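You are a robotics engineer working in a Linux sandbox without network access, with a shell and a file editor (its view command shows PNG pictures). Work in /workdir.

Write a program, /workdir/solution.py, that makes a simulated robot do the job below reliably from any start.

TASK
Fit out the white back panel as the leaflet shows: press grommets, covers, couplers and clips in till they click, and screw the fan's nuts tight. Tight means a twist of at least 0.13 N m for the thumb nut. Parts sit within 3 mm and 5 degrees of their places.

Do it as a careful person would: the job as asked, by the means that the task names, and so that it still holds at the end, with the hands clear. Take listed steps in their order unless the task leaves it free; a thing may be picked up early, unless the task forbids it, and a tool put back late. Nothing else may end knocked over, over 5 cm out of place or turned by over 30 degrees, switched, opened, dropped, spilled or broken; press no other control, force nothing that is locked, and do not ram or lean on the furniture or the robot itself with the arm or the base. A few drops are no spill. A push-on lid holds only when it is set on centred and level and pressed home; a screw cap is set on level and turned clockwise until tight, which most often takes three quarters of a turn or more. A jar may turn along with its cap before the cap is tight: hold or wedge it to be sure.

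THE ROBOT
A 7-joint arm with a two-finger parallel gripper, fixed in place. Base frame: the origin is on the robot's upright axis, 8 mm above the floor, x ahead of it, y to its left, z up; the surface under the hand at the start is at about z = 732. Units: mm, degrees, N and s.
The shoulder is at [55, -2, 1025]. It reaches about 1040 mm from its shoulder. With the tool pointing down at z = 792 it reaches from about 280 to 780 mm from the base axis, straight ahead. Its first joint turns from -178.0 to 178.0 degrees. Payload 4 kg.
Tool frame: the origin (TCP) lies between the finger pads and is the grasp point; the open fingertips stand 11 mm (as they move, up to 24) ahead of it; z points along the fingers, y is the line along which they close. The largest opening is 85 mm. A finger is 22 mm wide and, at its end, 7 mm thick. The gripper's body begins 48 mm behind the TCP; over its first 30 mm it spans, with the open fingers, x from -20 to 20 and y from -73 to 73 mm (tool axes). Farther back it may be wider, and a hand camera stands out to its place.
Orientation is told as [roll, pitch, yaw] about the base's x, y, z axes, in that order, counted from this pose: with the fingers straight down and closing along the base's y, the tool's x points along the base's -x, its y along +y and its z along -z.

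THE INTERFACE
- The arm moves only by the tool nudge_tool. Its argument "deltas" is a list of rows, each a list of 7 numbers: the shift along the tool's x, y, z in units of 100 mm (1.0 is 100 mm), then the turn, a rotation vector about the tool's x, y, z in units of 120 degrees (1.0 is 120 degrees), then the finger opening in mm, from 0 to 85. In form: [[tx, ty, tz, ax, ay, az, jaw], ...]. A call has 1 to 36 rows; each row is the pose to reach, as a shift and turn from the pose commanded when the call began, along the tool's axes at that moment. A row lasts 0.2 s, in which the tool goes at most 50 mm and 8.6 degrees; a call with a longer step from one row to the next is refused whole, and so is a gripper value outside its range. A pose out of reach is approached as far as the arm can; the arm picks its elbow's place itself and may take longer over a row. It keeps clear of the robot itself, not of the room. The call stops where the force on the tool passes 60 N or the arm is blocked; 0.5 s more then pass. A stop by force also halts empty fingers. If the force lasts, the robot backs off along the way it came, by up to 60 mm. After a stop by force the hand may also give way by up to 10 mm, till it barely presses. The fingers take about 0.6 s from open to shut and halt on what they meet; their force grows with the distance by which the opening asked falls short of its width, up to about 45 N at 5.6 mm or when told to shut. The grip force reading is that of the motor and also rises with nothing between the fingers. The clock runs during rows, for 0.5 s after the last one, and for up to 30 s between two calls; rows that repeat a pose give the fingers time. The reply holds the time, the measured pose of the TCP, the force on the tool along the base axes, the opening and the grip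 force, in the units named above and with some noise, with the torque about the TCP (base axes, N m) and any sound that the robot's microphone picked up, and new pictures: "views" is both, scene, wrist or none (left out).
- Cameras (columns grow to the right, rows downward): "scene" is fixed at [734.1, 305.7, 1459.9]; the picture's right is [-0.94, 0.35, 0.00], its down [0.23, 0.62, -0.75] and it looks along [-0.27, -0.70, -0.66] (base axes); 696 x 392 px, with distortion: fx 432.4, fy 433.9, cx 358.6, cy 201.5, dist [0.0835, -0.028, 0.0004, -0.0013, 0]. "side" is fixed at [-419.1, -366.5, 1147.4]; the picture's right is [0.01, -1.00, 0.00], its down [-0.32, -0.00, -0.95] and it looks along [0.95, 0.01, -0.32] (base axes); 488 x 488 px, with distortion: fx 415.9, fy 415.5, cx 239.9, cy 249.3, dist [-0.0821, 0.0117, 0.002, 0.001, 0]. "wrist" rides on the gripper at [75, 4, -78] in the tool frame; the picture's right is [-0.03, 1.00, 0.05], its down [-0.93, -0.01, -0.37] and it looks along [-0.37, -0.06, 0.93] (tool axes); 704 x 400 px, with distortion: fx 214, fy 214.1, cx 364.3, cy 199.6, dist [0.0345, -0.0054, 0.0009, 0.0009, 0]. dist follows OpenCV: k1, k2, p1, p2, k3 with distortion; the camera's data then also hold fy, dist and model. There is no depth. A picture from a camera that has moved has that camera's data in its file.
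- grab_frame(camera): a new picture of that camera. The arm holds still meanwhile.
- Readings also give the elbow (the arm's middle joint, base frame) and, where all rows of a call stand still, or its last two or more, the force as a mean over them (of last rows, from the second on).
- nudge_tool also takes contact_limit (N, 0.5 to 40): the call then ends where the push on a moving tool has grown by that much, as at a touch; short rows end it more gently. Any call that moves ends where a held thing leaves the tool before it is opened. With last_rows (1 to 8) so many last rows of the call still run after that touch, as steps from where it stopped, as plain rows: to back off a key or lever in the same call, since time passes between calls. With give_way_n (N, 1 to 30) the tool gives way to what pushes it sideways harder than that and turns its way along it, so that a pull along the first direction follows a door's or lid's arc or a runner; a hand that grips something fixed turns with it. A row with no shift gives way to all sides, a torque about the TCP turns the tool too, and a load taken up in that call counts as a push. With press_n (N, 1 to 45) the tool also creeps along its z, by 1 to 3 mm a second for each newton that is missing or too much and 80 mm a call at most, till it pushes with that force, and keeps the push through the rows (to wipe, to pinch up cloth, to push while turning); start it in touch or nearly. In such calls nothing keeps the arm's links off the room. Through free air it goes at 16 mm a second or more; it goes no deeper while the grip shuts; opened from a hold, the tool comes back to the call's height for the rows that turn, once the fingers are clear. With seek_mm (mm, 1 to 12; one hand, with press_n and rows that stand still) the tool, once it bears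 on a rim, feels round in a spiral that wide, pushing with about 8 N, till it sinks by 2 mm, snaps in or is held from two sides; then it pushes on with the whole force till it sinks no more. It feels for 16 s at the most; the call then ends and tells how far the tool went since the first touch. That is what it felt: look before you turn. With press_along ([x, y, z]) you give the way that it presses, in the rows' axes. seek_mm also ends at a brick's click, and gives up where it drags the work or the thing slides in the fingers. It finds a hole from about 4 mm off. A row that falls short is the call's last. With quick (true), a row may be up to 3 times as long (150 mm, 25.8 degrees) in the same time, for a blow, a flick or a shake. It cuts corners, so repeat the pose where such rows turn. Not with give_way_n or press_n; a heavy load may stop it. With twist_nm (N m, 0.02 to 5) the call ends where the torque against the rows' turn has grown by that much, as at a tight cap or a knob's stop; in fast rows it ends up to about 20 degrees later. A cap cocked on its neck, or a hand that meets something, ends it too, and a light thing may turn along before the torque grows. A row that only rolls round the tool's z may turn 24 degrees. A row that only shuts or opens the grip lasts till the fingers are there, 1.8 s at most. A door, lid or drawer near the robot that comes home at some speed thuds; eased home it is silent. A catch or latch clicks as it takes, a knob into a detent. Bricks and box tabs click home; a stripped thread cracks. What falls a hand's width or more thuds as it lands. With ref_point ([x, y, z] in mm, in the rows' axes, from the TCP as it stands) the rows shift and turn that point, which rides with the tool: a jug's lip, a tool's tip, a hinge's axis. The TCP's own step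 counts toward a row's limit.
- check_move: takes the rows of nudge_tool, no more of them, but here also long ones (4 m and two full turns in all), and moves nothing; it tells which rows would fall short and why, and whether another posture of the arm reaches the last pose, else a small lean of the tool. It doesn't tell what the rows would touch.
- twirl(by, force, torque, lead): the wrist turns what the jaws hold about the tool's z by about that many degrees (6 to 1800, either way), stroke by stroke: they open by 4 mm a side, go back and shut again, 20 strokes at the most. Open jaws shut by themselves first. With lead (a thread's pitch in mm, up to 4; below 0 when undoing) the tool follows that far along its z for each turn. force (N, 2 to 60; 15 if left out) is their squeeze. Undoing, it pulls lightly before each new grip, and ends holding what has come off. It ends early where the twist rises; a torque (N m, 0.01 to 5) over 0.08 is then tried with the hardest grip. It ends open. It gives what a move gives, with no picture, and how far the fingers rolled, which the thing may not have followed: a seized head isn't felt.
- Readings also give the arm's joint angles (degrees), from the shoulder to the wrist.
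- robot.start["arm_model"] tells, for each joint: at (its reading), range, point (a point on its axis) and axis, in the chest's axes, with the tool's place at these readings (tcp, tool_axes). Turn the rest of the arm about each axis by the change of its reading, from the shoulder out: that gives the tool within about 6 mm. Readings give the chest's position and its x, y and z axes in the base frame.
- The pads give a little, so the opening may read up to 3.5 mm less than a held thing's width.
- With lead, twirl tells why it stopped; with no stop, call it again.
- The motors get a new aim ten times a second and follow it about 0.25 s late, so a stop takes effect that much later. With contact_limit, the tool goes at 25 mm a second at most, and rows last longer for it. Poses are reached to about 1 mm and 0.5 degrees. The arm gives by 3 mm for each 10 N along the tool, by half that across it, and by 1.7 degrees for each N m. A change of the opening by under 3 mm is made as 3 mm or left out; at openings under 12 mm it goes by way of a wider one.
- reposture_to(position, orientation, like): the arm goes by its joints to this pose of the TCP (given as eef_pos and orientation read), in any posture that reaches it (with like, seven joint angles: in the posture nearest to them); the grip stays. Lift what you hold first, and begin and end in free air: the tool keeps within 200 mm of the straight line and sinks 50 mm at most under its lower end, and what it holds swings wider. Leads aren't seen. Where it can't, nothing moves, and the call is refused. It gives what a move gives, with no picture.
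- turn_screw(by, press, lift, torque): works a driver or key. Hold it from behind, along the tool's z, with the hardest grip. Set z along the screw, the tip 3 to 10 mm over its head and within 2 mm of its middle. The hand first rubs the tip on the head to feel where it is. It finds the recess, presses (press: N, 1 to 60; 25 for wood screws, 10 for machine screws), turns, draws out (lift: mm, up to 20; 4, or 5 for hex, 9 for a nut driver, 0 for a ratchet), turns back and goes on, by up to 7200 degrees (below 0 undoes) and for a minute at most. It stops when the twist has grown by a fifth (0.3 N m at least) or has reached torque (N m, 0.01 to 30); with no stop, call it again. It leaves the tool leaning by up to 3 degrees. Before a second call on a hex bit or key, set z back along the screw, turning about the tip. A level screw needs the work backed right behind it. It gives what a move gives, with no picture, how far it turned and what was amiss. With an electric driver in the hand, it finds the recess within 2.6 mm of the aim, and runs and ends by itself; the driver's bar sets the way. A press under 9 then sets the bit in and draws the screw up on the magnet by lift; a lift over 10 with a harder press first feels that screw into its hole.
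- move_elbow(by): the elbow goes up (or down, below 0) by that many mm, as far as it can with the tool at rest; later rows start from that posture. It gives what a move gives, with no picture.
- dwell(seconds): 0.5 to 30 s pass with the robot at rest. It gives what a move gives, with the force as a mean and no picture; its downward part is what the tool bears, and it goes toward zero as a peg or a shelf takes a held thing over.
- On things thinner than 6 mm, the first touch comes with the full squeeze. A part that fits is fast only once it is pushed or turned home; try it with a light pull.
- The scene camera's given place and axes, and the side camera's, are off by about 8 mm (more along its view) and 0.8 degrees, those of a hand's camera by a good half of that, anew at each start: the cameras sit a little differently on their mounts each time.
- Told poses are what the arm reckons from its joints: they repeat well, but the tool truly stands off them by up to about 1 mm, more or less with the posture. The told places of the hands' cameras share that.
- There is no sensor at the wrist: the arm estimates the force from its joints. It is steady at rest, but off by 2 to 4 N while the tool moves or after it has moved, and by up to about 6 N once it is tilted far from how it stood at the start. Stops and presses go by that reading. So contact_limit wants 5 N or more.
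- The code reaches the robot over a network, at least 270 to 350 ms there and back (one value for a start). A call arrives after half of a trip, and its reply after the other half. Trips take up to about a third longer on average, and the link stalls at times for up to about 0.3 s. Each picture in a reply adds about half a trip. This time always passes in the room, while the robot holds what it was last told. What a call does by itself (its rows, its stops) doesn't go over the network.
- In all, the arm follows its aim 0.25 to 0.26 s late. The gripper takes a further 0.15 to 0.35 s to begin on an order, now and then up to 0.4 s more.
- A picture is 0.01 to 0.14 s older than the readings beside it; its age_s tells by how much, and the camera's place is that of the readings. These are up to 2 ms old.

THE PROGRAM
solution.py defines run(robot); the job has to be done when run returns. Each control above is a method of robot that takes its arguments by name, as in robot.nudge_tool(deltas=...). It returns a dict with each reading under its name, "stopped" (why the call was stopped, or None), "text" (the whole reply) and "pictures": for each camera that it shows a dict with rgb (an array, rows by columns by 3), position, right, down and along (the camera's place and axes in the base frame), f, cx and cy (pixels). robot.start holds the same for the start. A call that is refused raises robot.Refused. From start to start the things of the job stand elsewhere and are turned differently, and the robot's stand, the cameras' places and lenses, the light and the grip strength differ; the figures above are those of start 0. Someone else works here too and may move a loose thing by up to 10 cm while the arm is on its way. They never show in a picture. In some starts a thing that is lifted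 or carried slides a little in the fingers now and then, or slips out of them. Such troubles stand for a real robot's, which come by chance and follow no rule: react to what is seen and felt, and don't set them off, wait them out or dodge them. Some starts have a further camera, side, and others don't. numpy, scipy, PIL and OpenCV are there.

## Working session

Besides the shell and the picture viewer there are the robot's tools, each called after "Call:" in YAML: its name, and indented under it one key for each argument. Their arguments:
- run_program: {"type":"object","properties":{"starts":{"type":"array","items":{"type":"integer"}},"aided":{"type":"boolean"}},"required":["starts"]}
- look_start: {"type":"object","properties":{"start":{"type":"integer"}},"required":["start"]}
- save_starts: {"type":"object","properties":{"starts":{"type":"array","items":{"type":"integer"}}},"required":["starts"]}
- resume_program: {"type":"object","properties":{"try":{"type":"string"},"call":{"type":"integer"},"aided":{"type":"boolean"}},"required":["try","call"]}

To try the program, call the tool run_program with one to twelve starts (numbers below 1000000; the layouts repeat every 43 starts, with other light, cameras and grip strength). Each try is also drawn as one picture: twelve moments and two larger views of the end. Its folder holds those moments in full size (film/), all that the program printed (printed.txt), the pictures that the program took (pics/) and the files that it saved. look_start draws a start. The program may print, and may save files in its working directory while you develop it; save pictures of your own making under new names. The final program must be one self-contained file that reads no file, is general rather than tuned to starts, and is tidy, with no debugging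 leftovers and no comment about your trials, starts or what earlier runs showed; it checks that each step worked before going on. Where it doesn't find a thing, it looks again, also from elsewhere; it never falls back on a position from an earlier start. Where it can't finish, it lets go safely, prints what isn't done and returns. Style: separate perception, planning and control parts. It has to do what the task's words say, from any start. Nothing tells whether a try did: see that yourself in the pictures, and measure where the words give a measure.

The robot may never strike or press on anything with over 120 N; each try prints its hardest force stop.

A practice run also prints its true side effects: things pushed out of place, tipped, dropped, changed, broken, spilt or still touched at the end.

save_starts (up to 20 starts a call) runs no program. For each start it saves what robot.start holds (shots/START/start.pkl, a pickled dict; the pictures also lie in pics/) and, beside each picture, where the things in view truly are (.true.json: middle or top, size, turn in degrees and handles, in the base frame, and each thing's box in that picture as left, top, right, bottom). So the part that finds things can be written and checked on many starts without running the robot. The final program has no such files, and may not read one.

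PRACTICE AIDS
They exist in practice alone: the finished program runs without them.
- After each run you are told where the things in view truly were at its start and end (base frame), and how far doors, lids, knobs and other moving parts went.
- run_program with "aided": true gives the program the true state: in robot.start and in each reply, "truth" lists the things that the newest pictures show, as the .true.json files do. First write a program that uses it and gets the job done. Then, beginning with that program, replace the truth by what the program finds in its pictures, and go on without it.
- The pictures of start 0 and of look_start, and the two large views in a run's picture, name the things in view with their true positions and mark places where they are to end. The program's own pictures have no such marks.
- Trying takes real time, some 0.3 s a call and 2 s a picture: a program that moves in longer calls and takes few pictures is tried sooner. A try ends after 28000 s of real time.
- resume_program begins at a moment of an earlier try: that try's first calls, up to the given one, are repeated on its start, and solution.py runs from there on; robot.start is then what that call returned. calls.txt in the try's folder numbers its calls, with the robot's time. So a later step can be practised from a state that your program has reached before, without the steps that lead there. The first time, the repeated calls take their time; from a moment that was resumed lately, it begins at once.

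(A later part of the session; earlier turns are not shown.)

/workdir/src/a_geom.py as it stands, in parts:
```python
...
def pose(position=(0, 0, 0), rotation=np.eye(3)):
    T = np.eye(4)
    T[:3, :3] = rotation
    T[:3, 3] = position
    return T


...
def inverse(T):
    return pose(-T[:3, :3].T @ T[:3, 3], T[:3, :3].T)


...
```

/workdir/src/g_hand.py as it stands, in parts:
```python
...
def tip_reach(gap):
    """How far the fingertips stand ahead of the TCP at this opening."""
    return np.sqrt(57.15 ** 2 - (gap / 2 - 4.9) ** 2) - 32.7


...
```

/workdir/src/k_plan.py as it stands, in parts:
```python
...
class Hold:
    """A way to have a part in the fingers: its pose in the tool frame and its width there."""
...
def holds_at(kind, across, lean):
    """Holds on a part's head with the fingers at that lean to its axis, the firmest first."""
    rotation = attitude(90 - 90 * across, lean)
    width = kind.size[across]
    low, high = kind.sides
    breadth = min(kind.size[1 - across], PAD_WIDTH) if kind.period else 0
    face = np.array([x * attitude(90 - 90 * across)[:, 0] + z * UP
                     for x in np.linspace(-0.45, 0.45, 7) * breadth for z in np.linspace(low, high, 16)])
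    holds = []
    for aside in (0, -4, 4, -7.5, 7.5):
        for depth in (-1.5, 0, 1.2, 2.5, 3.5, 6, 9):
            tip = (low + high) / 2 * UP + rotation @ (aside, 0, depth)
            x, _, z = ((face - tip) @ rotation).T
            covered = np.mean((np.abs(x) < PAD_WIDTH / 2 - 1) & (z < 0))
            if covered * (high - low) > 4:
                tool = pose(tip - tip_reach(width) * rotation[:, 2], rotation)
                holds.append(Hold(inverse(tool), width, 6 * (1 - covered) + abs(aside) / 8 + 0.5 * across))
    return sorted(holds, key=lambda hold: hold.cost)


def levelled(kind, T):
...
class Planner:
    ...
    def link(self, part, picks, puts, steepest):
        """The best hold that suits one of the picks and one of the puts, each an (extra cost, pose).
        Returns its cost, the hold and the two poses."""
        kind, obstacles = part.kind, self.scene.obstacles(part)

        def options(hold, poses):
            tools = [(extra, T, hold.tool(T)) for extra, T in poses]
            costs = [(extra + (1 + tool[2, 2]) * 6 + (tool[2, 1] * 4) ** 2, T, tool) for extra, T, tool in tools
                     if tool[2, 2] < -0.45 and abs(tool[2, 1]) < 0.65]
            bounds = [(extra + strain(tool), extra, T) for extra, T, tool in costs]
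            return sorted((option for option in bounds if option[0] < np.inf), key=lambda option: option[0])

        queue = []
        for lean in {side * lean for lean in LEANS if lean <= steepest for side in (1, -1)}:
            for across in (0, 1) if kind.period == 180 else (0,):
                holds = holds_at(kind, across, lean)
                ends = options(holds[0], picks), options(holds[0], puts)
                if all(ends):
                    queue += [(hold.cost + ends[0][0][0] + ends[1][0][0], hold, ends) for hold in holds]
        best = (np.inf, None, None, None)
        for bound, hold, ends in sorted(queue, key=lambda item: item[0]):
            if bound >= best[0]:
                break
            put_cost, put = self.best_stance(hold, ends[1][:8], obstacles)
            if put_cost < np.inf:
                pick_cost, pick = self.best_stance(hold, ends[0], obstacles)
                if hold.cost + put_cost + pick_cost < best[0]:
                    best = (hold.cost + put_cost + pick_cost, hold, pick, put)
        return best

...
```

```bash
cd /workdir && sed -n 95,260p old/src1/p_job.py; cat dev/xdev.py dev/x6.py dev/build.sh dev/common.py dev/rec.py dev/t17.py
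```

```text
        at, share = fit_shape(views, kind.shape, at, upright_give(kind), screens=screens)
        log("pick", part.name, self.local(at), round(share, 2), "roll %.0f lean %.0f" % (wrist_roll(hover), yaw_and_lean(hover)[1]), arm.reply["joint angles"])
        if fit_shape(views[-1:], kind.shape, at, upright_give(kind), screens=screens)[1] < SURE - 0.1:
            raise Setback("it is no longer where it was")
        part.pose = at
        tool = hold.tool(at)
        arm.grip(hold.width + PLAY)
        arm.trim(raised(tool, kind.top + 2))
        if arm.touch(tool, 8):
            raise Setback("the fingers met something")
        arm.grip(0)
        if abs(arm.gap - hold.width) > 2.5:
            raise Setback("the fingers did not shut on it")
        in_tool = inverse(arm.pose) @ at
        log("  shut", arm.gap, in_tool[:3, 3] - hold.in_tool[:3, 3])
        in_tool[1, 3] = 0
        hold = Hold(in_tool, arm.gap)
        arm.move(raised(arm.pose, kind.peg + 3), step=3, rest=0)
        self.check_hold(hold)
        return hold

    # ---- putting a part in ----

    def entry(self, part):
        """How high over its place a part is when it first meets its hole or stud."""
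        return part.kind.peg or STUD_TOP - part.place[2]

    def line_up(self, part, hold, put):
        """Look at the part and the panel in one picture. Returns the hold and goal as they are seen."""
        view = self.arm.look()
        in_tool, share = find_in_hand(view, part.kind, self.arm.pose, hold.in_tool)
        log("  inhand", round(share, 2), in_tool[:3, 3] - hold.in_tool[:3, 3], turn_of(in_tool[:3, :3] @ hold.in_tool[:3, :3].T))
        if share > SURE - 0.15:
            slide = norm(in_tool[:3, 3] - hold.in_tool[:3, 3])
            tipped = norm(turn_of(in_tool[:3, :3] @ hold.in_tool[:3, :3].T))
            hold = Hold(pose(in_tool[:3, 3], (in_tool if tipped > 2.5 else hold.in_tool)[:3, :3]), hold.width)
        screens = self.scene.others(part)[1:] + [(part.kind.shape, self.arm.pose @ hold.in_tool)]
        panel, share = fit_panel(view, self.scene.panel, (4, 2, 1.5), (3, 3, 1, 0.2, 0.2, 1), screens)
        seen = panel @ inverse(self.scene.panel) @ put
        log("  panel", round(share, 2), (inverse(put) @ seen)[:3, 3], turn_of(inverse(put) @ seen))
        if share > 0.7:
            put = flat(*seen[:3, 3], yaw_of(seen))
        return hold, put

    def lower(self, part, hold, put):
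        """Lower the part into its hole or over its studs, as far as it goes without force."""
        arm, entry = self.arm, self.entry(part)
        rest = SNAP_ZONE if part.kind.peg else entry - NUT_BORE + 1.2 if part.kind.name == "nut" else 1.5
        self.travel(raised(hold.tool(put), entry + 8), part, hold)
        for attempt in range(3):
            self.check_hold(hold)
            hold, seen = self.line_up(part, hold, put)
            tool = hold.tool(seen)
            arm.trim(raised(tool, entry + 2.5))
            log("  trim", arm.pose[:3, 3] - raised(tool, entry + 2.5)[:3, 3])
            for _ in range(3):
                arm.touch(raised(tool, -1))
                self.check_hold(hold)
                log("  touch h=%.1f" % (arm.pose[2, 3] - tool[2, 3]), arm.pose[:2, 3] - tool[:2, 3], arm.force)
                if arm.pose[2, 3] - tool[2, 3] < rest:
                    return hold, tool
                before = arm.pose[2, 3]
                arm.press(9, rows=3, seek_mm=2.5)
                log("  seek h=%.1f" % (arm.pose[2, 3] - tool[2, 3]), arm.pose[:2, 3] - tool[:2, 3], arm.force)
                arm.ease()
                if arm.pose[2, 3] - tool[2, 3] < rest:
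                    return hold, tool
                if before - arm.pose[2, 3] < 1.5:
                    break
                tool = pose((*(arm.pose[:2, 3] - tool[:2, 3]), 0)) @ tool
            arm.move(raised(arm.pose, tool[2, 3] + entry + 8 - arm.pose[2, 3]), step=4)
        raise Setback("it does not go in")

    def push_home(self, snaps):
        """Push until a snap is heard. Returns whether one was."""
        for force in (20, 32, 45):
            if self.arm.snaps == snaps:
                self.arm.press(force, rows=10)
                log("  press", force, self.arm.force, self.arm.reply.get("heard"), self.arm.reply["stopped"])
        self.arm.ease()
        return self.arm.snaps > snaps

    def let_go(self, part, hold):
        self.arm.ease()
        part.pose = self.arm.pose @ hold.in_tool
        self.arm.grip(hold.width + PLAY)
        self.arm.move(raised(self.arm.pose, part.kind.top + 14), step=6)

    def tighten(self, part, tool):
        arm = self.arm
        arm.press(5, rows=5)
        for _ in range(6):
            reply = arm.note(self.robot.twirl(by=1800, force=15, torque=NUT_TORQUE, lead=NUT_PITCH))
            log("  twirl h=%.1f" % (arm.pose[2, 3] - tool[2, 3]), {k: reply.get(k) for k in ("stopped", "fingers rolled", "strokes", "heard", "torque", "joint angles")})
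            if reply["stopped"]:
                break
        arm.jaw = arm.gap
        return bool(reply["stopped"])

    def fit(self, part):
        arm = self.arm
        plan = self.plan.transfer(part)
        if plan is None:
            raise Setback("no hold on it can be reached")
        hold, at, put = plan
        hold = self.pick(part, hold, at)
        snaps = arm.snaps
        hold, tool = self.lower(part, hold, put)
        if part.kind.name == "nut":
            part.done = self.tighten(part, tool)
            arm.move(raised(arm.pose, 25), step=6)
        else:
            part.done = self.push_home(snaps) if part.kind.peg else True
            self.let_go(part, hold)
        part.pose = put
        T, share = fit_shape([arm.look()], part.kind.shape, put, (0.01, 0.01, 3, 0, 0, 0), screens=[])
        log("  done", part.done, self.local(T), round(share, 2))
        arm.straighten()

    def work(self):
        self.measure_panel(self.sight_panel())
        self.survey()
        for part in self.scene.parts:
            if part.pose is None:
                continue
            try:
                self.fit(part)
            except Setback as setback:
                log("SETBACK", part.name, setback, self.local(self.arm.pose), self.arm.gap, self.arm.reply["text"].split("\n")[-1])
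                self.dev_lost(part)
        self.arm.move(raised(self.arm.pose, 120))
        log("END", [part.name for part in self.scene.parts if not part.done])



import pickle, copy, time
np.set_printoptions(suppress=True,precision=2,linewidth=250)
LOG=[]; KEPT=[]
def log(*a):
    LOG.append('[%d] '%len(Rec.calls)+' '.join(('%.2f'%x if isinstance(x,float) else str(x)) for x in a))
def local(F,T):
    D=inverse(F.scene.panel)@T
    return [round(float(x),1) for x in (*D[:3,3],yaw_of(D),tilt_of(D))]
def keep(tag,F,views,**more):
    last=[c[2] for c in Rec.calls if c[0]=='grab_frame'][-len(views):] if views else []
    KEPT.append(dict(tag=tag,call=len(Rec.calls),panel=F.scene.panel,leaflet=F.scene.leaflet[1],eye=F.plan.eye,seat=F.arm.seat,
        parts=[(p.name,p.pose,p.slot,p.lead,p.done) for p in F.scene.parts],
        views=[(v.source,v.pose,v.screens[0][1],v.gap) for v in views],truth=[r.get('truth') for r in last],**more))
_look=Arm.look
def _look2(s):
    v=_look(s); v.source=Rec.calls[-1][2]['pictures']['wrist']; v.gap=s.gap; return v
Arm.look=_look2
class Rec:
    calls=[]
    def __init__(s,robot): s.robot=robot; s.start=robot.start; s.Refused=robot.Refused
    def __getattr__(s,name):
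        def call(**k):
            try: r=getattr(s.robot,name)(**k)
            except s.Refused as e:
                Rec.calls.append((name,k,str(e))); log('REFUSED',name,str(e)); raise
            Rec.calls.append((name,k,dict(r)))
            if r.get('heard') and r['heard']!='snap': log('HEARD',r['heard'])
            if r.get('stopped') and 'left the tool' in r['stopped']: log('LEFT',r['stopped'][:50])
            return r
        return call
def recorded(robot,job):
    import traceback
    try: job(Rec(robot))
    except Exception: log('CRASH',traceback.format_exc()); print(traceback.format_exc()[-600:])
    finally:
        open('log.txt','w').write('\n'.join(LOG)+'\n')
        pickle.dump((dict(robot.start),Rec.calls,KEPT),open('rec.pkl','wb'))
def job(robot):
    rng=np.random.default_rng(int(abs(robot.start['eef_pos'][0])*10))
    F=Fitter(robot); F.measure_panel(F.sight_panel()); F.survey(); a=F.arm; S=F.scene
    for part in S.parts:
        if part.pose is None: log('MISSING',part.name); continue
        try:
            views=F.examine(part.pose[:3,3],145,LOOKS[1:3])
            T,share=fit_shape(views,part.kind.shape,part.pose,upright_give(part.kind),S.solids(part))
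            log('examine',part.name,local(F,T),share); keep('home',F,views,name=part.name)
            if share<.5: continue
            part.pose=part.slot=T
            t0=time.process_time(); move=F.plan.transfer(part); log('plan',time.process_time()-t0,move.final,move.hold.cost)
            hold=F.pick(part,move)
            goal=raised(hold.tool(move.put),(part.kind.peg or STUD_TOP-part.place[2])+8)
            way=F.plan.way(a.pose,goal,a.gap,part,hold); poses=[]
            for g in way: poses+=line(poses[-1] if poses else a.pose,g,15)
            poses=poses[:rng.integers(2,len(poses))]; wild=rng.random()<.45
            if wild:
                T=raised(poses[-1],22); y,l=yaw_and_lean(T)
                for _ in range(20):
                    W=pose(T[:3,3],attitude(y+rng.uniform(-60,60),rng.choice([-40,-30,45,60])))
                    if strain(W)<np.inf and F.plan.room(W,a.gap,S.obstacles(part))>8: break
                else: W=T
                a.move(*F.plan.way(a.pose,W,a.gap,part,hold),step=15); log('wild',yaw_and_lean(W),local(F,inverse(W)@a.pose@inverse(inverse(S.panel))*1) if 0 else norm(a.pose[:3,3]-W[:3,3]),norm(turn_of(inverse(W)@a.pose)),a.reply['joint angles'])
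            else: a.move(*poses,step=15,rest=0)
            lead=a.pose@hold.in_tool; a.grip(hold.width+14); part.lose(lead)
            a.move(raised(a.pose,45))
            spot=lead[:3,3].copy(); spot[2]=S.heights(spot[None,:2],S.boards)[0]+8; spot[:2]+=rng.uniform(-20,20,2)
            views=F.examine(spot); keep('drop',F,views,name=part.name,spot=spot)
            cs=[t for r in KEPT[-1]['truth'] for t in r if t['name'].split()[-1]==part.kind.name.split()[-1] and all(o.pose is None or norm(np.array(t['centre'])[:2]-o.pose[:2,3])>6 for o in S.parts)]
            if cs:
                t=min(cs,key=lambda t:norm(t['centre']-lead[:3,3])); KEPT[-1]['true']=t
                log('DROP',part.name,'wild' if wild else '',local(F,lead)[:3],apply(inverse(S.panel),t['centre']),'tilt',t['tilt'],'moved %.0f'%norm((t['centre']-lead[:3,3])[:2]))
                part.pose=flat(*(np.array(t['centre'])-(0,0,part.kind.shape.middle[2])),t['yaw'])
            else: log('DROP',part.name,'not seen')
            a.straighten()
        except Setback as e:
            log('SETBACK',part.name,e,a.reply['stopped']); a.grip(min(85,a.gap+10)); a.move(raised(a.pose,60))
def run(robot): recorded(robot,job)
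#!/bin/bash
# usage: build.sh experiment.py  -> library + experiment ; build.sh -> final
cd /workdir
if [ -n "$1" ]; then cat src/[a-y]_*.py "$@" > solution.py; else cat src/[a-z]_*.py > solution.py; fi
python3 -m py_compile solution.py
import sys,pickle,glob,json,os
sys.path.insert(0,'/workdir/dev')
for _f in sorted(glob.glob('/workdir/src/[a-y]_*.py')):
    exec(compile(open(_f).read(),_f,'exec'))
from PIL import Image
from mont import mont
np.set_printoptions(suppress=True,precision=2,linewidth=170)
def toim(a): return Image.fromarray(np.clip(a,0,255).astype(np.uint8))
def overlay(view,items,S=3,crop=None,gam=.7):
    im=cv2.resize(np.clip(255*(np.clip(view.rgb,0,255)/255)**gam,0,255).astype(np.uint8),None,fx=S,fy=S,interpolation=cv2.INTER_CUBIC)
    for pts,col in items:
        uv,ok=view.project(pts)
        for u,v in (uv[ok]+.5)*S-.5: 
            if abs(u)<1e4 and abs(v)<1e4: cv2.circle(im,(int(round(u)),int(round(v))),1 if S>3 else 0,col,-1)
    if crop is not None:
        c=(view.project(np.array([crop[0]]))[0][0]*S).astype(int);h=int(crop[1]*S)
        return Image.fromarray(im).crop((c[0]-h,c[1]-h,c[0]+h,c[1]+h))
    return Image.fromarray(im)
def edges_of(view,shape,T,floor=-1e9,screens=()):
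    return apply(T,visible_edges(view,shape,T,floor,list(screens))[0])
from common import *
def load(run):
    return pickle.load(open('/workdir/runs/%s/rec.pkl'%run,'rb'))
def pics(run,nums,cols=2,out='/workdir/dev/a.png',gam=.7):
    start,calls=load(run); ims=[]
    for n in nums:
        p=calls[n-1][2]['pictures']; p=list(p.values())[0]
        im=toim(255*(p['rgb'][...,:3]/255.)**gam); ims.append(im)
    w,h=ims[0].size; rows=-(-len(ims)//cols); M=Image.new('RGB',(w*cols,h*rows))
    for i,im in enumerate(ims): M.paste(im,(i%cols*w,i//cols*h))
    M.save(out)
if __name__=='__main__':
    pics(sys.argv[1],[int(x) for x in sys.argv[2:]])
from common import *
import time
exec(open('/workdir/dev/xdev.py').read())
for st in (27,0,1):
    tr=json.load(open(glob.glob('/workdir/shots/%d/pics/*scene.true.json'%st)[0]))
    import re
    txt=open('/workdir/runs/009_start%d/printed.txt'%st).read()
    f=[float(x) for x in re.findall(r'-?\d+\.\d*',re.search(r'calib.*',txt).group(0))]
    S=Scene(flat(*f[6:9],f[11])); P=Planner(S,np.array([80,0,-79.]))
    homes=[(-328,60,0),(-242,60,0),(-328,-25,0),(-242,-25,0),(-340,-95,0),(-285,-95,0),(-229,-95,0),(230,-95,0),(285,-95,0),(340,-95,0),(245,65,5),(335,60,30),(260,-10,0),(300,-30,0)]
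    for p,h in zip(S.parts,homes): p.pose=p.slot=S.panel@flat(h[0],h[1],-12,h[2])
    for p in S.parts:
        t=time.time(); m=P.transfer(p); t1=time.time()
        a,b=m.hold.tool(m.pick),m.hold.tool(m.put); w=P.way(raised(a,p.kind.peg+3),raised(b,(p.kind.peg or 34-p.place[2])+8),m.hold.width,p,m.hold)
        ps,gap=P.press_stance(p,m.put)
        low=apply(inverse(m.hold.in_tool),fingers(round(m.hold.width)).hull)[:,2].min()
        print(st,p.name,'%.1f %.1fs'%(t1-t,time.time()-t1),m.final,'cost %.1f low %.1f'%(m.hold.cost,low),'lean %.0f strain %.2f %.2f'%(yaw_and_lean(a)[1],strain(a),strain(b)),'press lean %.0f'%yaw_and_lean(ps)[1],[int((x@m.hold.in_tool)[2,3]-f[8]-p.kind.peg) for x in w])
        p.pose=m.put
```

```bash
cd /workdir && python3 - <<'E'
import re
s=open('src/k_plan.py').read()
old='''            if covered * (high - low) > 4:
                tool = pose(tip - tip_reach(width) * rotation[:, 2], rotation)
                holds.append(Hold(inverse(tool), width, 6 * (1 - covered) + abs(aside) / 8 + 0.5 * across))
'''
new='''            if covered * (high - low) > 4:
                tool = pose(tip - tip_reach(width) * rotation[:, 2], rotation)
                lowest = tip[2] - PAD_WIDTH / 2 * abs(rotation[2, 0])
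                cramped = np.clip((1.5 if kind.peg else 3.5) - lowest, 0, 2) if abs(lean) < 35 else 0
                holds.append(Hold(inverse(tool), width, 6 * (1 - covered) + 2 * cramped + abs(aside) / 8 + across / 2))
'''
assert old in s
s=s.replace(old,new)
old='''                ends = options(holds[0], picks), options(holds[0], puts)
                if all(ends):
'''
new='''                ends = [options(hold, poses) for hold in holds[:1] for poses in (picks, puts)]
                if holds and all(ends):
'''
assert old in s
s=s.replace(old,new)
open('src/k_plan.py','w').write(s)
E
python3 dev/t17.py 2>&1 | cut -c1-170 && dev/build.sh dev/xdev.py dev/x6.py
```

```text
27 large grommet 0.1 0.3s True cost 3.2 low 1.3 lean 13 strain 0.00 0.00 press lean 0 [-3, -3, 3, 3, 6, 8, 8, 8]
27 small grommet 0.1 0.3s True cost 2.3 low 1.5 lean 7 strain 0.00 0.01 press lean 0 [-3, -3, 3, 3, 9, 9, 15, 15, 14, 8, 8, 8]
27 large cover 0.1 0.4s True cost 1.1 low 1.5 lean 0 strain 0.00 0.00 press lean 0 [-3, -3, 3, 6, 6, 9, 9, 15, 15, 16, 16, 16]
27 small cover 0.1 0.4s True cost 1.1 low 1.5 lean 0 strain 0.00 0.00 press lean 0 [-3, -3, 9, 9, 15, 21, 25, 25, 22, 16, 16, 16]
27 aerial coupler 0.1 0.3s True cost 1.1 low 1.5 lean 0 strain 0.00 0.00 press lean 0 [-3, -3, 2, 6, 6, 8, 8, 8]
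27 network coupler 0.1 0.2s True cost 1.1 low 2.0 lean 0 strain 0.09 0.01 press lean 0 [-3, -3, 0, 6, 6, 9, 9, 11, 23, 23, 11, 8, 8, 8]
27 video coupler 0.1 0.2s True cost 1.1 low 2.0 lean 0 strain 0.07 0.00 press lean 0 [-3, -3, 9, 9, 18, 18, 12, 8, 8, 8]
27 clip 1 0.1 0.2s True cost 0.8 low 2.0 lean 0 strain 0.03 0.00 press lean 0 [-3, -3, 3, 3, 6, 8, 8, 8]
27 clip 2 0.1 0.2s True cost 0.8 low 2.0 lean 0 strain 0.05 0.00 press lean 0 [-3, -3, 3, 3, 6, 8, 8, 8]
27 clip 3 0.1 0.2s True cost 0.8 low 2.0 lean 0 strain 0.07 0.00 press lean 0 [-3, -3, 3, 3, 6, 8, 8, 8]
27 fan 0.3 0.2s True cost 2.6 low 3.7 lean 7 strain 0.04 0.00 press lean 0 [-3, -3, 3, 3, 9, 39, 42, 42, 42]
27 guard 0.2 0.2s True cost 4.0 low 3.2 lean 7 strain 0.27 0.00 press lean 0 [-3, -3, 9, 39, 42, 42, 42]
27 nut 1 0.1 0.3s True cost 0.8 low 5.0 lean 0 strain 0.00 0.00 press lean 0 [-3, -3, 3, 2, 8, 8, 26, 32, 32, 35, 41, 41, 42]
27 nut 2 0.1 0.3s True cost 0.8 low 5.0 lean 0 strain 0.00 0.00 press lean 0 [-3, -3, 2, 5, 35, 36, 41, 41, 42]
0 large grommet 0.1 0.3s True cost 3.2 low 2.0 lean 13 strain 0.00 0.00 press lean 0 [-3, -3, 3, 3, 6, 8, 8, 8]
0 small grommet 0.1 0.3s True cost 2.3 low 1.5 lean 7 strain 0.01 0.00 press lean 0 [-3, -3, 3, 3, 9, 9, 15, 15, 14, 8, 8, 8]
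0 large cover 0.1 0.3s True cost 1.1 low 1.5 lean 0 strain 0.00 0.00 press lean 0 [-3, -3, 3, 6, 6, 9, 9, 15, 15, 16, 16, 16]
0 small cover 0.1 0.4s True cost 1.1 low 1.5 lean 0 strain 0.00 0.00 press lean 0 [-3, -3, 9, 9, 15, 21, 25, 25, 22, 16, 16, 16]
0 aerial coupler 0.1 0.3s True cost 1.1 low 1.5 lean 0 strain 0.00 0.00 press lean 0 [-5, -5, -2, 3, 6, 6, 8, 8, 8]
0 network coupler 0.1 0.2s True cost 1.1 low 2.0 lean 0 strain 0.09 0.01 press lean 0 [-3, -3, 0, 6, 6, 9, 9, 11, 23, 23, 11, 8, 8, 8]
0 video coupler 0.1 0.2s True cost 1.1 low 2.0 lean 0 strain 0.06 0.00 press lean 0 [-3, -3, 9, 9, 18, 18, 12, 8, 8, 8]
0 clip 1 0.1 0.2s True cost 0.8 low 2.0 lean 0 strain 0.03 0.00 press lean 0 [-3, -3, 3, 3, 6, 8, 8, 8]
0 clip 2 0.1 0.2s True cost 0.8 low 2.0 lean 0 strain 0.05 0.00 press lean 0 [-3, -3, 3, 3, 6, 8, 8, 8]
0 clip 3 0.1 0.2s True cost 0.8 low 2.0 lean 0 strain 0.07 0.01 press lean 0 [-3, -3, 3, 3, 6, 8, 8, 8]
0 fan 0.3 0.2s True cost 2.6 low 3.7 lean 7 strain 0.05 0.00 press lean 0 [-3, -3, 3, 3, 9, 39, 42, 42, 42]
0 guard 0.3 0.2s True cost 4.0 low 3.2 lean 7 strain 0.13 0.73 press lean 0 [-3, -3, 9, 39, 42, 42, 42]
0 nut 1 0.1 0.3s True cost 0.8 low 5.0 lean 0 strain 0.00 0.00 press lean 0 [-5, -5, -2, -2, 3, 3, 9, 27, 30, 30, 36, 42, 42, 42]
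0 nut 2 0.1 0.3s True cost 0.8 low 5.0 lean 0 strain 0.00 0.00 press lean 0 [-5, -5, -2, -2, 3, 6, 36, 36, 42, 42, 42]
1 large grommet 0.1 0.3s True cost 1.1 low 1.5 lean 0 strain 0.00 0.00 press lean 0 [-3, -3, 3, 3, 6, 8, 8, 8]
1 small grommet 0.1 0.4s True cost 1.1 low 1.5 lean 0 strain 0.00 0.00 press lean 0 [-3, -3, 3, 3, 9, 9, 15, 15, 14, 8, 8, 8]
1 large cover 0.1 0.4s True cost 1.1 low 1.5 lean 0 strain 0.00 0.00 press lean 0 [-3, -3, 3, 6, 6, 9, 9, 15, 15, 16, 16, 16]
1 small cover 0.1 0.4s True cost 1.1 low 1.5 lean 0 strain 0.00 0.00 press lean 0 [-3, -3, 9, 9, 12, 18, 21, 25, 25, 22, 16, 16, 16]
1 aerial coupler 0.1 0.3s True cost 1.1 low 1.5 lean 0 strain 0.00 0.00 press lean 0 [-3, -3, 3, 6, 6, 8, 8, 8]
1 network coupler 0.1 0.2s True cost 1.1 low 2.0 lean 0 strain 0.16 0.02 press lean 0 [-3, -3, 0, 6, 6, 9, 9, 11, 23, 23, 11, 8, 8, 8]
1 video coupler 0.1 0.2s True cost 1.1 low 2.0 lean 0 strain 0.12 0.01 press lean 0 [-3, -3, 9, 9, 18, 18, 12, 8, 8, 8]
1 clip 1 0.1 0.2s True cost 0.8 low 2.0 lean 0 strain 0.05 0.00 press lean 0 [-3, -3, 3, 3, 6, 8, 8, 8]
1 clip 2 0.1 0.2s True cost 0.8 low 2.0 lean 0 strain 0.08 0.00 press lean 0 [-3, -3, 3, 3, 6, 8, 8, 8]
1 clip 3 0.1 0.2s True cost 0.8 low 2.0 lean 0 strain 0.12 0.01 press lean 0 [-3, -3, 3, 3, 6, 8, 8, 8]
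1 fan 0.3 0.2s True cost 2.6 low 3.7 lean 7 strain 0.08 0.00 press lean 0 [-3, -2, 3, 3, 9, 39, 42, 42, 42]
1 guard 0.2 0.2s True cost 2.7 low 3.3 lean 0 strain 0.28 0.00 press lean 0 [-3, -3, 9, 39, 42, 42, 42]
1 nut 1 0.1 0.3s True cost 0.8 low 5.0 lean 0 strain 0.00 0.00 press lean 0 [-3, -3, 3, 3, 9, 9, 27, 33, 33, 36, 42, 42, 42]
1 nut 2 0.1 0.3s True cost 0.8 low 5.0 lean 0 strain 0.00 0.00 press lean 0 [-3, -3, 3, 6, 36, 36, 42, 42, 42]
```

Call:
run_program:
  starts: [6,3,5,7,8,11,12,13]
  aided: true

```text
start 6: the program ran to its end; ended at 512 s after 256 calls; force stops 0; side effects: none; picture: runs/010_start6/film.png
truly, at the start (base frame, mm): cooling fan middle [180.0, -611.0, 765.0], turned -138.0 degrees; fan guard middle [125.0, -665.0, 762.0], turned -151.0 degrees; large grommet middle [666.0, -295.0, 756.0], turned -147.0 degrees; small grommet middle [595.0, -342.0, 756.0], turned -147.0 degrees; large grommet cover middle [620.0, -224.0, 759.0], turned -147.0 degrees; small grommet cover middle [574.0, -439.0, 750.0], turned -76.0 degrees; aerial coupler middle [591.0, -159.0, 760.0], turned -147.0 degrees; network coupler middle [545.0, -189.0, 757.0], turned -147.0 degrees; video coupler middle [499.0, -220.0, 757.0], turned -147.0 degrees; cable clip middle [115.0, -472.0, 760.0], turned -147.0 degrees; cable clip middle [69.0, -502.0, 760.0], turned -147.0 degrees; cable clip middle [23.0, -532.0, 760.0], turned -147.0 degrees; thumb nut middle [141.0, -577.0, 764.0], turned -12.0 degrees; thumb nut middle [93.0, -611.0, 764.0], turned 22.0 degrees; back panel middle [359.0, -425.0, 780.0], turned -147.0 degrees
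truly, at the end (base frame, mm): cooling fan middle [190.0, -607.0, 765.0], turned -130.0 degrees; fan guard middle [137.0, -650.0, 762.0], turned -139.0 degrees; large grommet middle [666.0, -295.0, 756.0], turned -147.0 degrees; small grommet middle [457.0, -398.0, 764.0], turned 164.0 degrees; large grommet cover middle [531.0, -343.0, 757.0], turned -118.0 degrees; small grommet cover middle [574.0, -439.0, 750.0], turned -76.0 degrees; aerial coupler middle [551.0, -229.0, 768.0], turned -89.0 degrees; network coupler middle [545.0, -189.0, 757.0], turned -146.0 degrees; video coupler middle [499.0, -220.0, 757.0], turned -147.0 degrees; cable clip middle [192.0, -460.0, 777.0], turned -145.0 degrees; cable clip middle [97.0, -487.0, 764.0], turned 169.0 degrees; cable clip middle [162.0, -465.0, 752.0], turned -131.0 degrees; thumb nut middle [155.0, -572.0, 764.0], turned -10.0 degrees; thumb nut middle [125.0, -599.0, 765.0], turned 76.0 degrees; drawer side middle [-62.0, -702.0, 776.0], turned -147.0 degrees; drawer side middle [-105.0, -730.0, 776.0], turned 33.0 degrees

start 3: the program ran to its end; ended at 576 s after 292 calls; force stops 0; side effects: none; picture: runs/010_start3/film.png
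truly, at the start (base frame, mm): cooling fan middle [490.0, -563.0, 759.0], turned -122.0 degrees; fan guard middle [436.0, -622.0, 756.0], turned -138.0 degrees; large grommet middle [790.0, -77.0, 750.0], turned -121.0 degrees; small grommet middle [746.0, -151.0, 750.0], turned -121.0 degrees; large grommet cover middle [716.0, -34.0, 753.0], turned -118.0 degrees; small grommet cover middle [673.0, -107.0, 753.0], turned -121.0 degrees; aerial coupler middle [663.0, 13.0, 754.0], turned -121.0 degrees; network coupler middle [635.0, -35.0, 752.0], turned -121.0 degrees; video coupler middle [606.0, -83.0, 752.0], turned -121.0 degrees; cable clip middle [372.0, -478.0, 755.0], turned -121.0 degrees; cable clip middle [344.0, -525.0, 755.0], turned -121.0 degrees; cable clip middle [316.0, -573.0, 755.0], turned -121.0 degrees; thumb nut middle [431.0, -539.0, 758.0], turned -26.0 degrees; thumb nut middle [369.0, -583.0, 758.0], turned 7.0 degrees; back panel middle [571.0, -328.0, 775.0], turned -121.0 degrees
truly, at the end (base frame, mm): cooling fan middle [488.0, -523.0, 759.0], turned 19.0 degrees; fan guard middle [521.0, -477.0, 770.0], turned -118.0 degrees; large grommet middle [744.0, -117.0, 772.0], turned -154.0 degrees; small grommet middle [651.0, -259.0, 758.0], turned -99.0 degrees; large grommet cover middle [678.0, -182.0, 753.0], turned -168.0 degrees; small grommet cover middle [632.0, -219.0, 772.0], turned -110.0 degrees; aerial coupler middle [644.0, -165.0, 747.0], turned 14.0 degrees; network coupler middle [635.0, -34.0, 752.0], turned -121.0 degrees; video coupler middle [626.0, -59.0, 767.0], turned -122.0 degrees; cable clip middle [415.0, -443.0, 747.0], turned -139.0 degrees; cable clip middle [484.0, -367.0, 777.0], turned -121.0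 degrees; cable clip middle [372.0, -417.0, 749.0], turned -123.0 degrees; thumb nut middle [449.0, -578.0, 760.0], turned 102.0 degrees; thumb nut middle [403.0, -558.0, 758.0], turned 10.0 degrees; drawer side middle [314.0, -762.0, 771.0], turned -121.0 degrees; edge pull middle [140.0, -759.0, 758.0], turned -121.0 degrees

start 5: the program ran to its end; ended at 551 s after 277 calls; force stops 0; side effects: none; picture: runs/010_start5/film.png
truly, at the start (base frame, mm): cooling fan middle [232.0, -615.0, 760.0], turned -141.0 degrees; fan guard middle [162.0, -671.0, 757.0], turned -124.0 degrees; large grommet middle [655.0, -221.0, 751.0], turned -137.0 degrees; small grommet middle [592.0, -280.0, 751.0], turned -137.0 degrees; large grommet cover middle [597.0, -159.0, 754.0], turned -137.0 degrees; small grommet cover middle [534.0, -218.0, 754.0], turned -137.0 degrees; aerial coupler middle [558.0, -100.0, 755.0], turned -137.0 degrees; network coupler middle [518.0, -137.0, 752.0], turned -137.0 degrees; video coupler middle [477.0, -175.0, 752.0], turned -137.0 degrees; cable clip middle [140.0, -488.0, 755.0], turned -137.0 degrees; cable clip middle [100.0, -525.0, 755.0], turned -137.0 degrees; cable clip middle [60.0, -563.0, 755.0], turned -137.0 degrees; thumb nut middle [174.0, -568.0, 759.0], turned 75.0 degrees; thumb nut middle [108.0, -574.0, 759.0], turned 33.0 degrees; back panel middle [374.0, -401.0, 775.0], turned -137.0 degrees
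truly, at the end (base frame, mm):

start 7: the program ran to its end; ended at 653 s after 335 calls; force stops 0; side effects: none; picture: runs/010_start7/film.png
truly, at the start (base frame, mm): cooling fan middle [303.0, -628.0, 764.0], turned -141.0 degrees; fan guard middle [240.0, -677.0, 761.0], turned 11.0 degrees; large grommet middle [746.0, -238.0, 755.0], turned -138.0 degrees; small grommet middle [682.0, -295.0, 755.0], turned -138.0 degrees; large grommet cover middle [690.0, -174.0, 758.0], turned -138.0 degrees; small grommet cover middle [626.0, -231.0, 758.0], turned -138.0 degrees; aerial coupler middle [652.0, -114.0, 759.0], turned -138.0 degrees; network coupler middle [611.0, -150.0, 756.0], turned -138.0 degrees; video coupler middle [569.0, -188.0, 756.0], turned -138.0 degrees; cable clip middle [227.0, -493.0, 759.0], turned -138.0 degrees; cable clip middle [186.0, -530.0, 759.0], turned -138.0 degrees; cable clip middle [145.0, -566.0, 759.0], turned -138.0 degrees; thumb nut middle [177.0, -596.0, 763.0], turned -77.0 degrees; thumb nut middle [234.0, -554.0, 763.0], turned -17.0 degrees
truly, at the end (base frame, mm):

start 8: the program ran to its end; ended at 610 s after 304 calls; force stops 0; side effects: none; picture: runs/010_start8/film.png
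truly, at the start (base frame, mm): cooling fan middle [227.0, -719.0, 760.0], turned -131.0 degrees; fan guard middle [167.0, -761.0, 757.0], turned -141.0 degrees; large grommet middle [667.0, -334.0, 751.0], turned -138.0 degrees; small grommet middle [603.0, -392.0, 751.0], turned -138.0 degrees; large grommet cover middle [610.0, -271.0, 754.0], turned -138.0 degrees; small grommet cover middle [546.0, -329.0, 754.0], turned -138.0 degrees; aerial coupler middle [572.0, -211.0, 755.0], turned -138.0 degrees; network coupler middle [531.0, -248.0, 753.0], turned -138.0 degrees; video coupler middle [489.0, -286.0, 753.0], turned -138.0 degrees; cable clip middle [150.0, -595.0, 756.0], turned -138.0 degrees; cable clip middle [109.0, -632.0, 756.0], turned -138.0 degrees; cable clip middle [69.0, -669.0, 756.0], turned -138.0 degrees; thumb nut middle [182.0, -663.0, 759.0], turned -45.0 degrees; thumb nut middle [130.0, -721.0, 759.0], turned 145.0 degrees; back panel middle [384.0, -510.0, 776.0], turned -138.0 degrees
truly, at the end (base frame, mm): cooling fan middle [272.0, -670.0, 755.0], turned 42.0 degrees; fan guard middle [296.0, -604.0, 769.0], turned -103.0 degrees; large grommet middle [552.0, -419.0, 756.0], turned 59.0 degrees; small grommet middle [600.0, -427.0, 762.0], turned -174.0 degrees; large grommet cover middle [615.0, -271.0, 760.0], turned -112.0 degrees; small grommet cover middle [442.0, -509.0, 773.0], turned 177.0 degrees; aerial coupler middle [455.0, -379.0, 778.0], turned -168.0 degrees; network coupler middle [516.0, -264.0, 764.0], turned -135.0 degrees; video coupler middle [457.0, -319.0, 748.0], turned 87.0 degrees; cable clip middle [150.0, -594.0, 756.0], turned -137.0 degrees; cable clip middle [123.0, -598.0, 764.0], turned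 -147.0 degrees; cable clip middle [239.0, -623.0, 748.0], turned 169.0 degrees; thumb nut middle [344.0, -582.0, 749.0], turned -53.0 degrees; thumb nut middle [181.0, -695.0, 759.0], turned 147.0 degrees; back panel middle [384.0, -510.0, 776.0], turned -138.0 degrees; drawer side middle [11.0, -849.0, 772.0], turned -138.0 degrees

start 11: the program ran to its end; ended at 598 s after 300 calls; force stops 0; side effects: bp small lid on the floor; picture: runs/010_start11/film.png
truly, at the start (base frame, mm): cooling fan middle [284.0, -639.0, 762.0], turned -146.0 degrees; fan guard middle [215.0, -670.0, 759.0], turned 108.0 degrees; large grommet middle [736.0, -267.0, 753.0], turned -140.0 degrees; small grommet middle [670.0, -322.0, 753.0], turned -140.0 degrees; large grommet cover middle [682.0, -202.0, 756.0], turned -140.0 degrees; small grommet cover middle [616.0, -257.0, 756.0], turned -140.0 degrees; aerial coupler middle [646.0, -141.0, 757.0], turned -140.0 degrees; network coupler middle [604.0, -176.0, 755.0], turned -140.0 degrees; video coupler middle [561.0, -212.0, 755.0], turned -140.0 degrees; cable clip middle [209.0, -507.0, 758.0], turned -140.0 degrees; cable clip middle [167.0, -542.0, 758.0], turned -140.0 degrees; cable clip middle [125.0, -577.0, 758.0], turned -140.0 degrees; thumb nut middle [228.0, -540.0, 761.0], turned -167.0 degrees; thumb nut middle [235.0, -585.0, 761.0], turned -159.0 degrees
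truly, at the end (base frame, mm): cooling fan middle [278.0, -608.0, 762.0], turned 103.0 degrees; fan guard middle [361.0, -535.0, 771.0], turned 156.0 degrees; large grommet middle [576.0, -368.0, 776.0], turned -152.0 degrees; small grommet middle [597.0, -328.0, 761.0], turned -148.0 degrees; large grommet cover middle [564.0, -356.0, 794.0], turned -117.0 degrees; small grommet cover middle [235.0, -116.0, 7.0], turned 48.0 degrees; aerial coupler middle [567.0, -245.0, 768.0], turned -156.0 degrees; network coupler middle [534.0, -118.0, 749.0], turned -165.0 degrees; video coupler middle [553.0, -226.0, 766.0], turned -142.0 degrees; cable clip middle [445.0, -296.0, 750.0], turned -111.0 degrees; cable clip middle [305.0, -473.0, 780.0], turned -139.0 degrees; cable clip middle [339.0, -357.0, 746.0], turned 155.0 degrees; thumb nut middle [357.0, -496.0, 775.0], turned -102.0 degrees; thumb nut middle [229.0, -585.0, 763.0], turned -150.0 degrees; drawer side middle [60.0, -755.0, 774.0], turned -140.0 degrees; drawer side middle [21.0, -788.0, 774.0], turned 40.0 degrees

start 12: the program ran to its end; ended at 605 s after 312 calls; force stops 0; side effects: none; picture: runs/010_start12/film.png
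truly, at the start (base frame, mm): cooling fan middle [253.0, -618.0, 754.0], turned -137.0 degrees; fan guard middle [172.0, -674.0, 751.0], turned 49.0 degrees; large grommet middle [673.0, -233.0, 745.0], turned -137.0 degrees; small grommet middle [610.0, -291.0, 745.0], turned -137.0 degrees; large grommet cover middle [616.0, -170.0, 748.0], turned -137.0 degrees; small grommet cover middle [552.0, -228.0, 748.0], turned -137.0 degrees; aerial coupler middle [577.0, -110.0, 749.0], turned -137.0 degrees; network coupler middle [536.0, -148.0, 747.0], turned -137.0 degrees; video coupler middle [495.0, -186.0, 747.0], turned -137.0 degrees; cable clip middle [157.0, -496.0, 750.0], turned -137.0 degrees; cable clip middle [117.0, -533.0, 750.0], turned -137.0 degrees; cable clip middle [76.0, -571.0, 750.0], turned -137.0 degrees; thumb nut middle [178.0, -581.0, 753.0], turned 10.0 degrees; thumb nut middle [120.0, -601.0, 753.0], turned 23.0 degrees; back panel middle [391.0, -410.0, 770.0], turned -137.0 degrees; leaflet middle [635.0, -520.0, 863.0], turned -137.0 degrees
truly, at the end (base frame, mm): cooling fan middle [345.0, -487.0, 766.0], turned -138.0 degrees; fan guard middle [355.0, -492.0, 787.0], turned 45.0 degrees; large grommet middle [670.0, -234.0, 752.0], turned -107.0 degrees; small grommet middle [464.0, -394.0, 768.0], turned -162.0 degrees; large grommet cover middle [580.0, -255.0, 755.0], turned -165.0 degrees; small grommet cover middle [424.0, -418.0, 766.0], turned -31.0 degrees; aerial coupler middle [563.0, -130.0, 760.0], turned -145.0 degrees; network coupler middle [537.0, -148.0, 747.0], turned -136.0 degrees; video coupler middle [407.0, -378.0, 767.0], turned -115.0 degrees; cable clip middle [179.0, -489.0, 760.0], turned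 -139.0 degrees; cable clip middle [138.0, -384.0, 744.0], turned -6.0 degrees; cable clip middle [160.0, -549.0, 758.0], turned -136.0 degrees; thumb nut middle [250.0, -381.0, 737.0], turned 22.0 degrees; thumb nut middle [135.0, -566.0, 754.0], turned 92.0 degrees; back panel middle [391.0, -410.0, 770.0], turned -137.0 degrees; leaflet middle [635.0, -520.0, 863.0], turned -137.0 degrees

start 13: the program ran to its end; ended at 590 s after 305 calls; force stops 0; side effects: none; picture: runs/010_start13/film.png
truly, at the start (base frame, mm): cooling fan middle [220.0, -663.0, 767.0], turned -134.0 degrees; fan guard middle [177.0, -740.0, 764.0], turned -131.0 degrees; large grommet middle [652.0, -275.0, 759.0], turned -136.0 degrees; small grommet middle [590.0, -335.0, 759.0], turned -136.0 degrees; large grommet cover middle [593.0, -214.0, 762.0], turned -136.0 degrees; small grommet cover middle [531.0, -274.0, 762.0], turned -136.0 degrees; aerial coupler middle [554.0, -155.0, 763.0], turned -136.0 degrees; network coupler middle [514.0, -193.0, 760.0], turned -136.0 degrees; video coupler middle [474.0, -232.0, 760.0], turned -136.0 degrees; cable clip middle [143.0, -550.0, 763.0], turned -136.0 degrees; cable clip middle [103.0, -589.0, 763.0], turned -136.0 degrees; cable clip middle [64.0, -627.0, 763.0], turned -136.0 degrees; thumb nut middle [164.0, -613.0, 766.0], turned -159.0 degrees; thumb nut middle [126.0, -656.0, 766.0], turned 25.0 degrees; back panel middle [374.0, -459.0, 783.0], turned -136.0 degrees; leaflet middle [501.0, -723.0, 877.0], turned -148.0 degrees
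truly, at the end (base frame, mm): cooling fan middle [325.0, -545.0, 794.0], turned -71.0 degrees; fan guard middle [177.0, -740.0, 764.0], turned -131.0 degrees; large grommet middle [615.0, -326.0, 770.0], turned -11.0 degrees; small grommet middle [279.0, -334.0, 753.0], turned -11.0 degrees; large grommet cover middle [571.0, -275.0, 768.0], turned 28.0 degrees; small grommet cover middle [472.0, -292.0, 756.0], turned -23.0 degrees; aerial coupler middle [550.0, -162.0, 774.0], turned -141.0 degrees; network coupler middle [359.0, -205.0, 754.0], turned 75.0 degrees; video coupler middle [384.0, -371.0, 783.0], turned -136.0 degrees; cable clip middle [215.0, -524.0, 780.0], turned -136.0 degrees; cable clip middle [258.0, -374.0, 751.0], turned -118.0 degrees; cable clip middle [119.0, -596.0, 767.0], turned -143.0 degrees; thumb nut middle [323.0, -587.0, 780.0], turned -134.0 degrees; thumb nut middle [285.0, -540.0, 780.0], turned 15.0 degrees; back panel middle [374.0, -459.0, 783.0], turned -136.0 degrees; leaflet middle [501.0, -723.0, 877.0], turned -148.0 degrees
```

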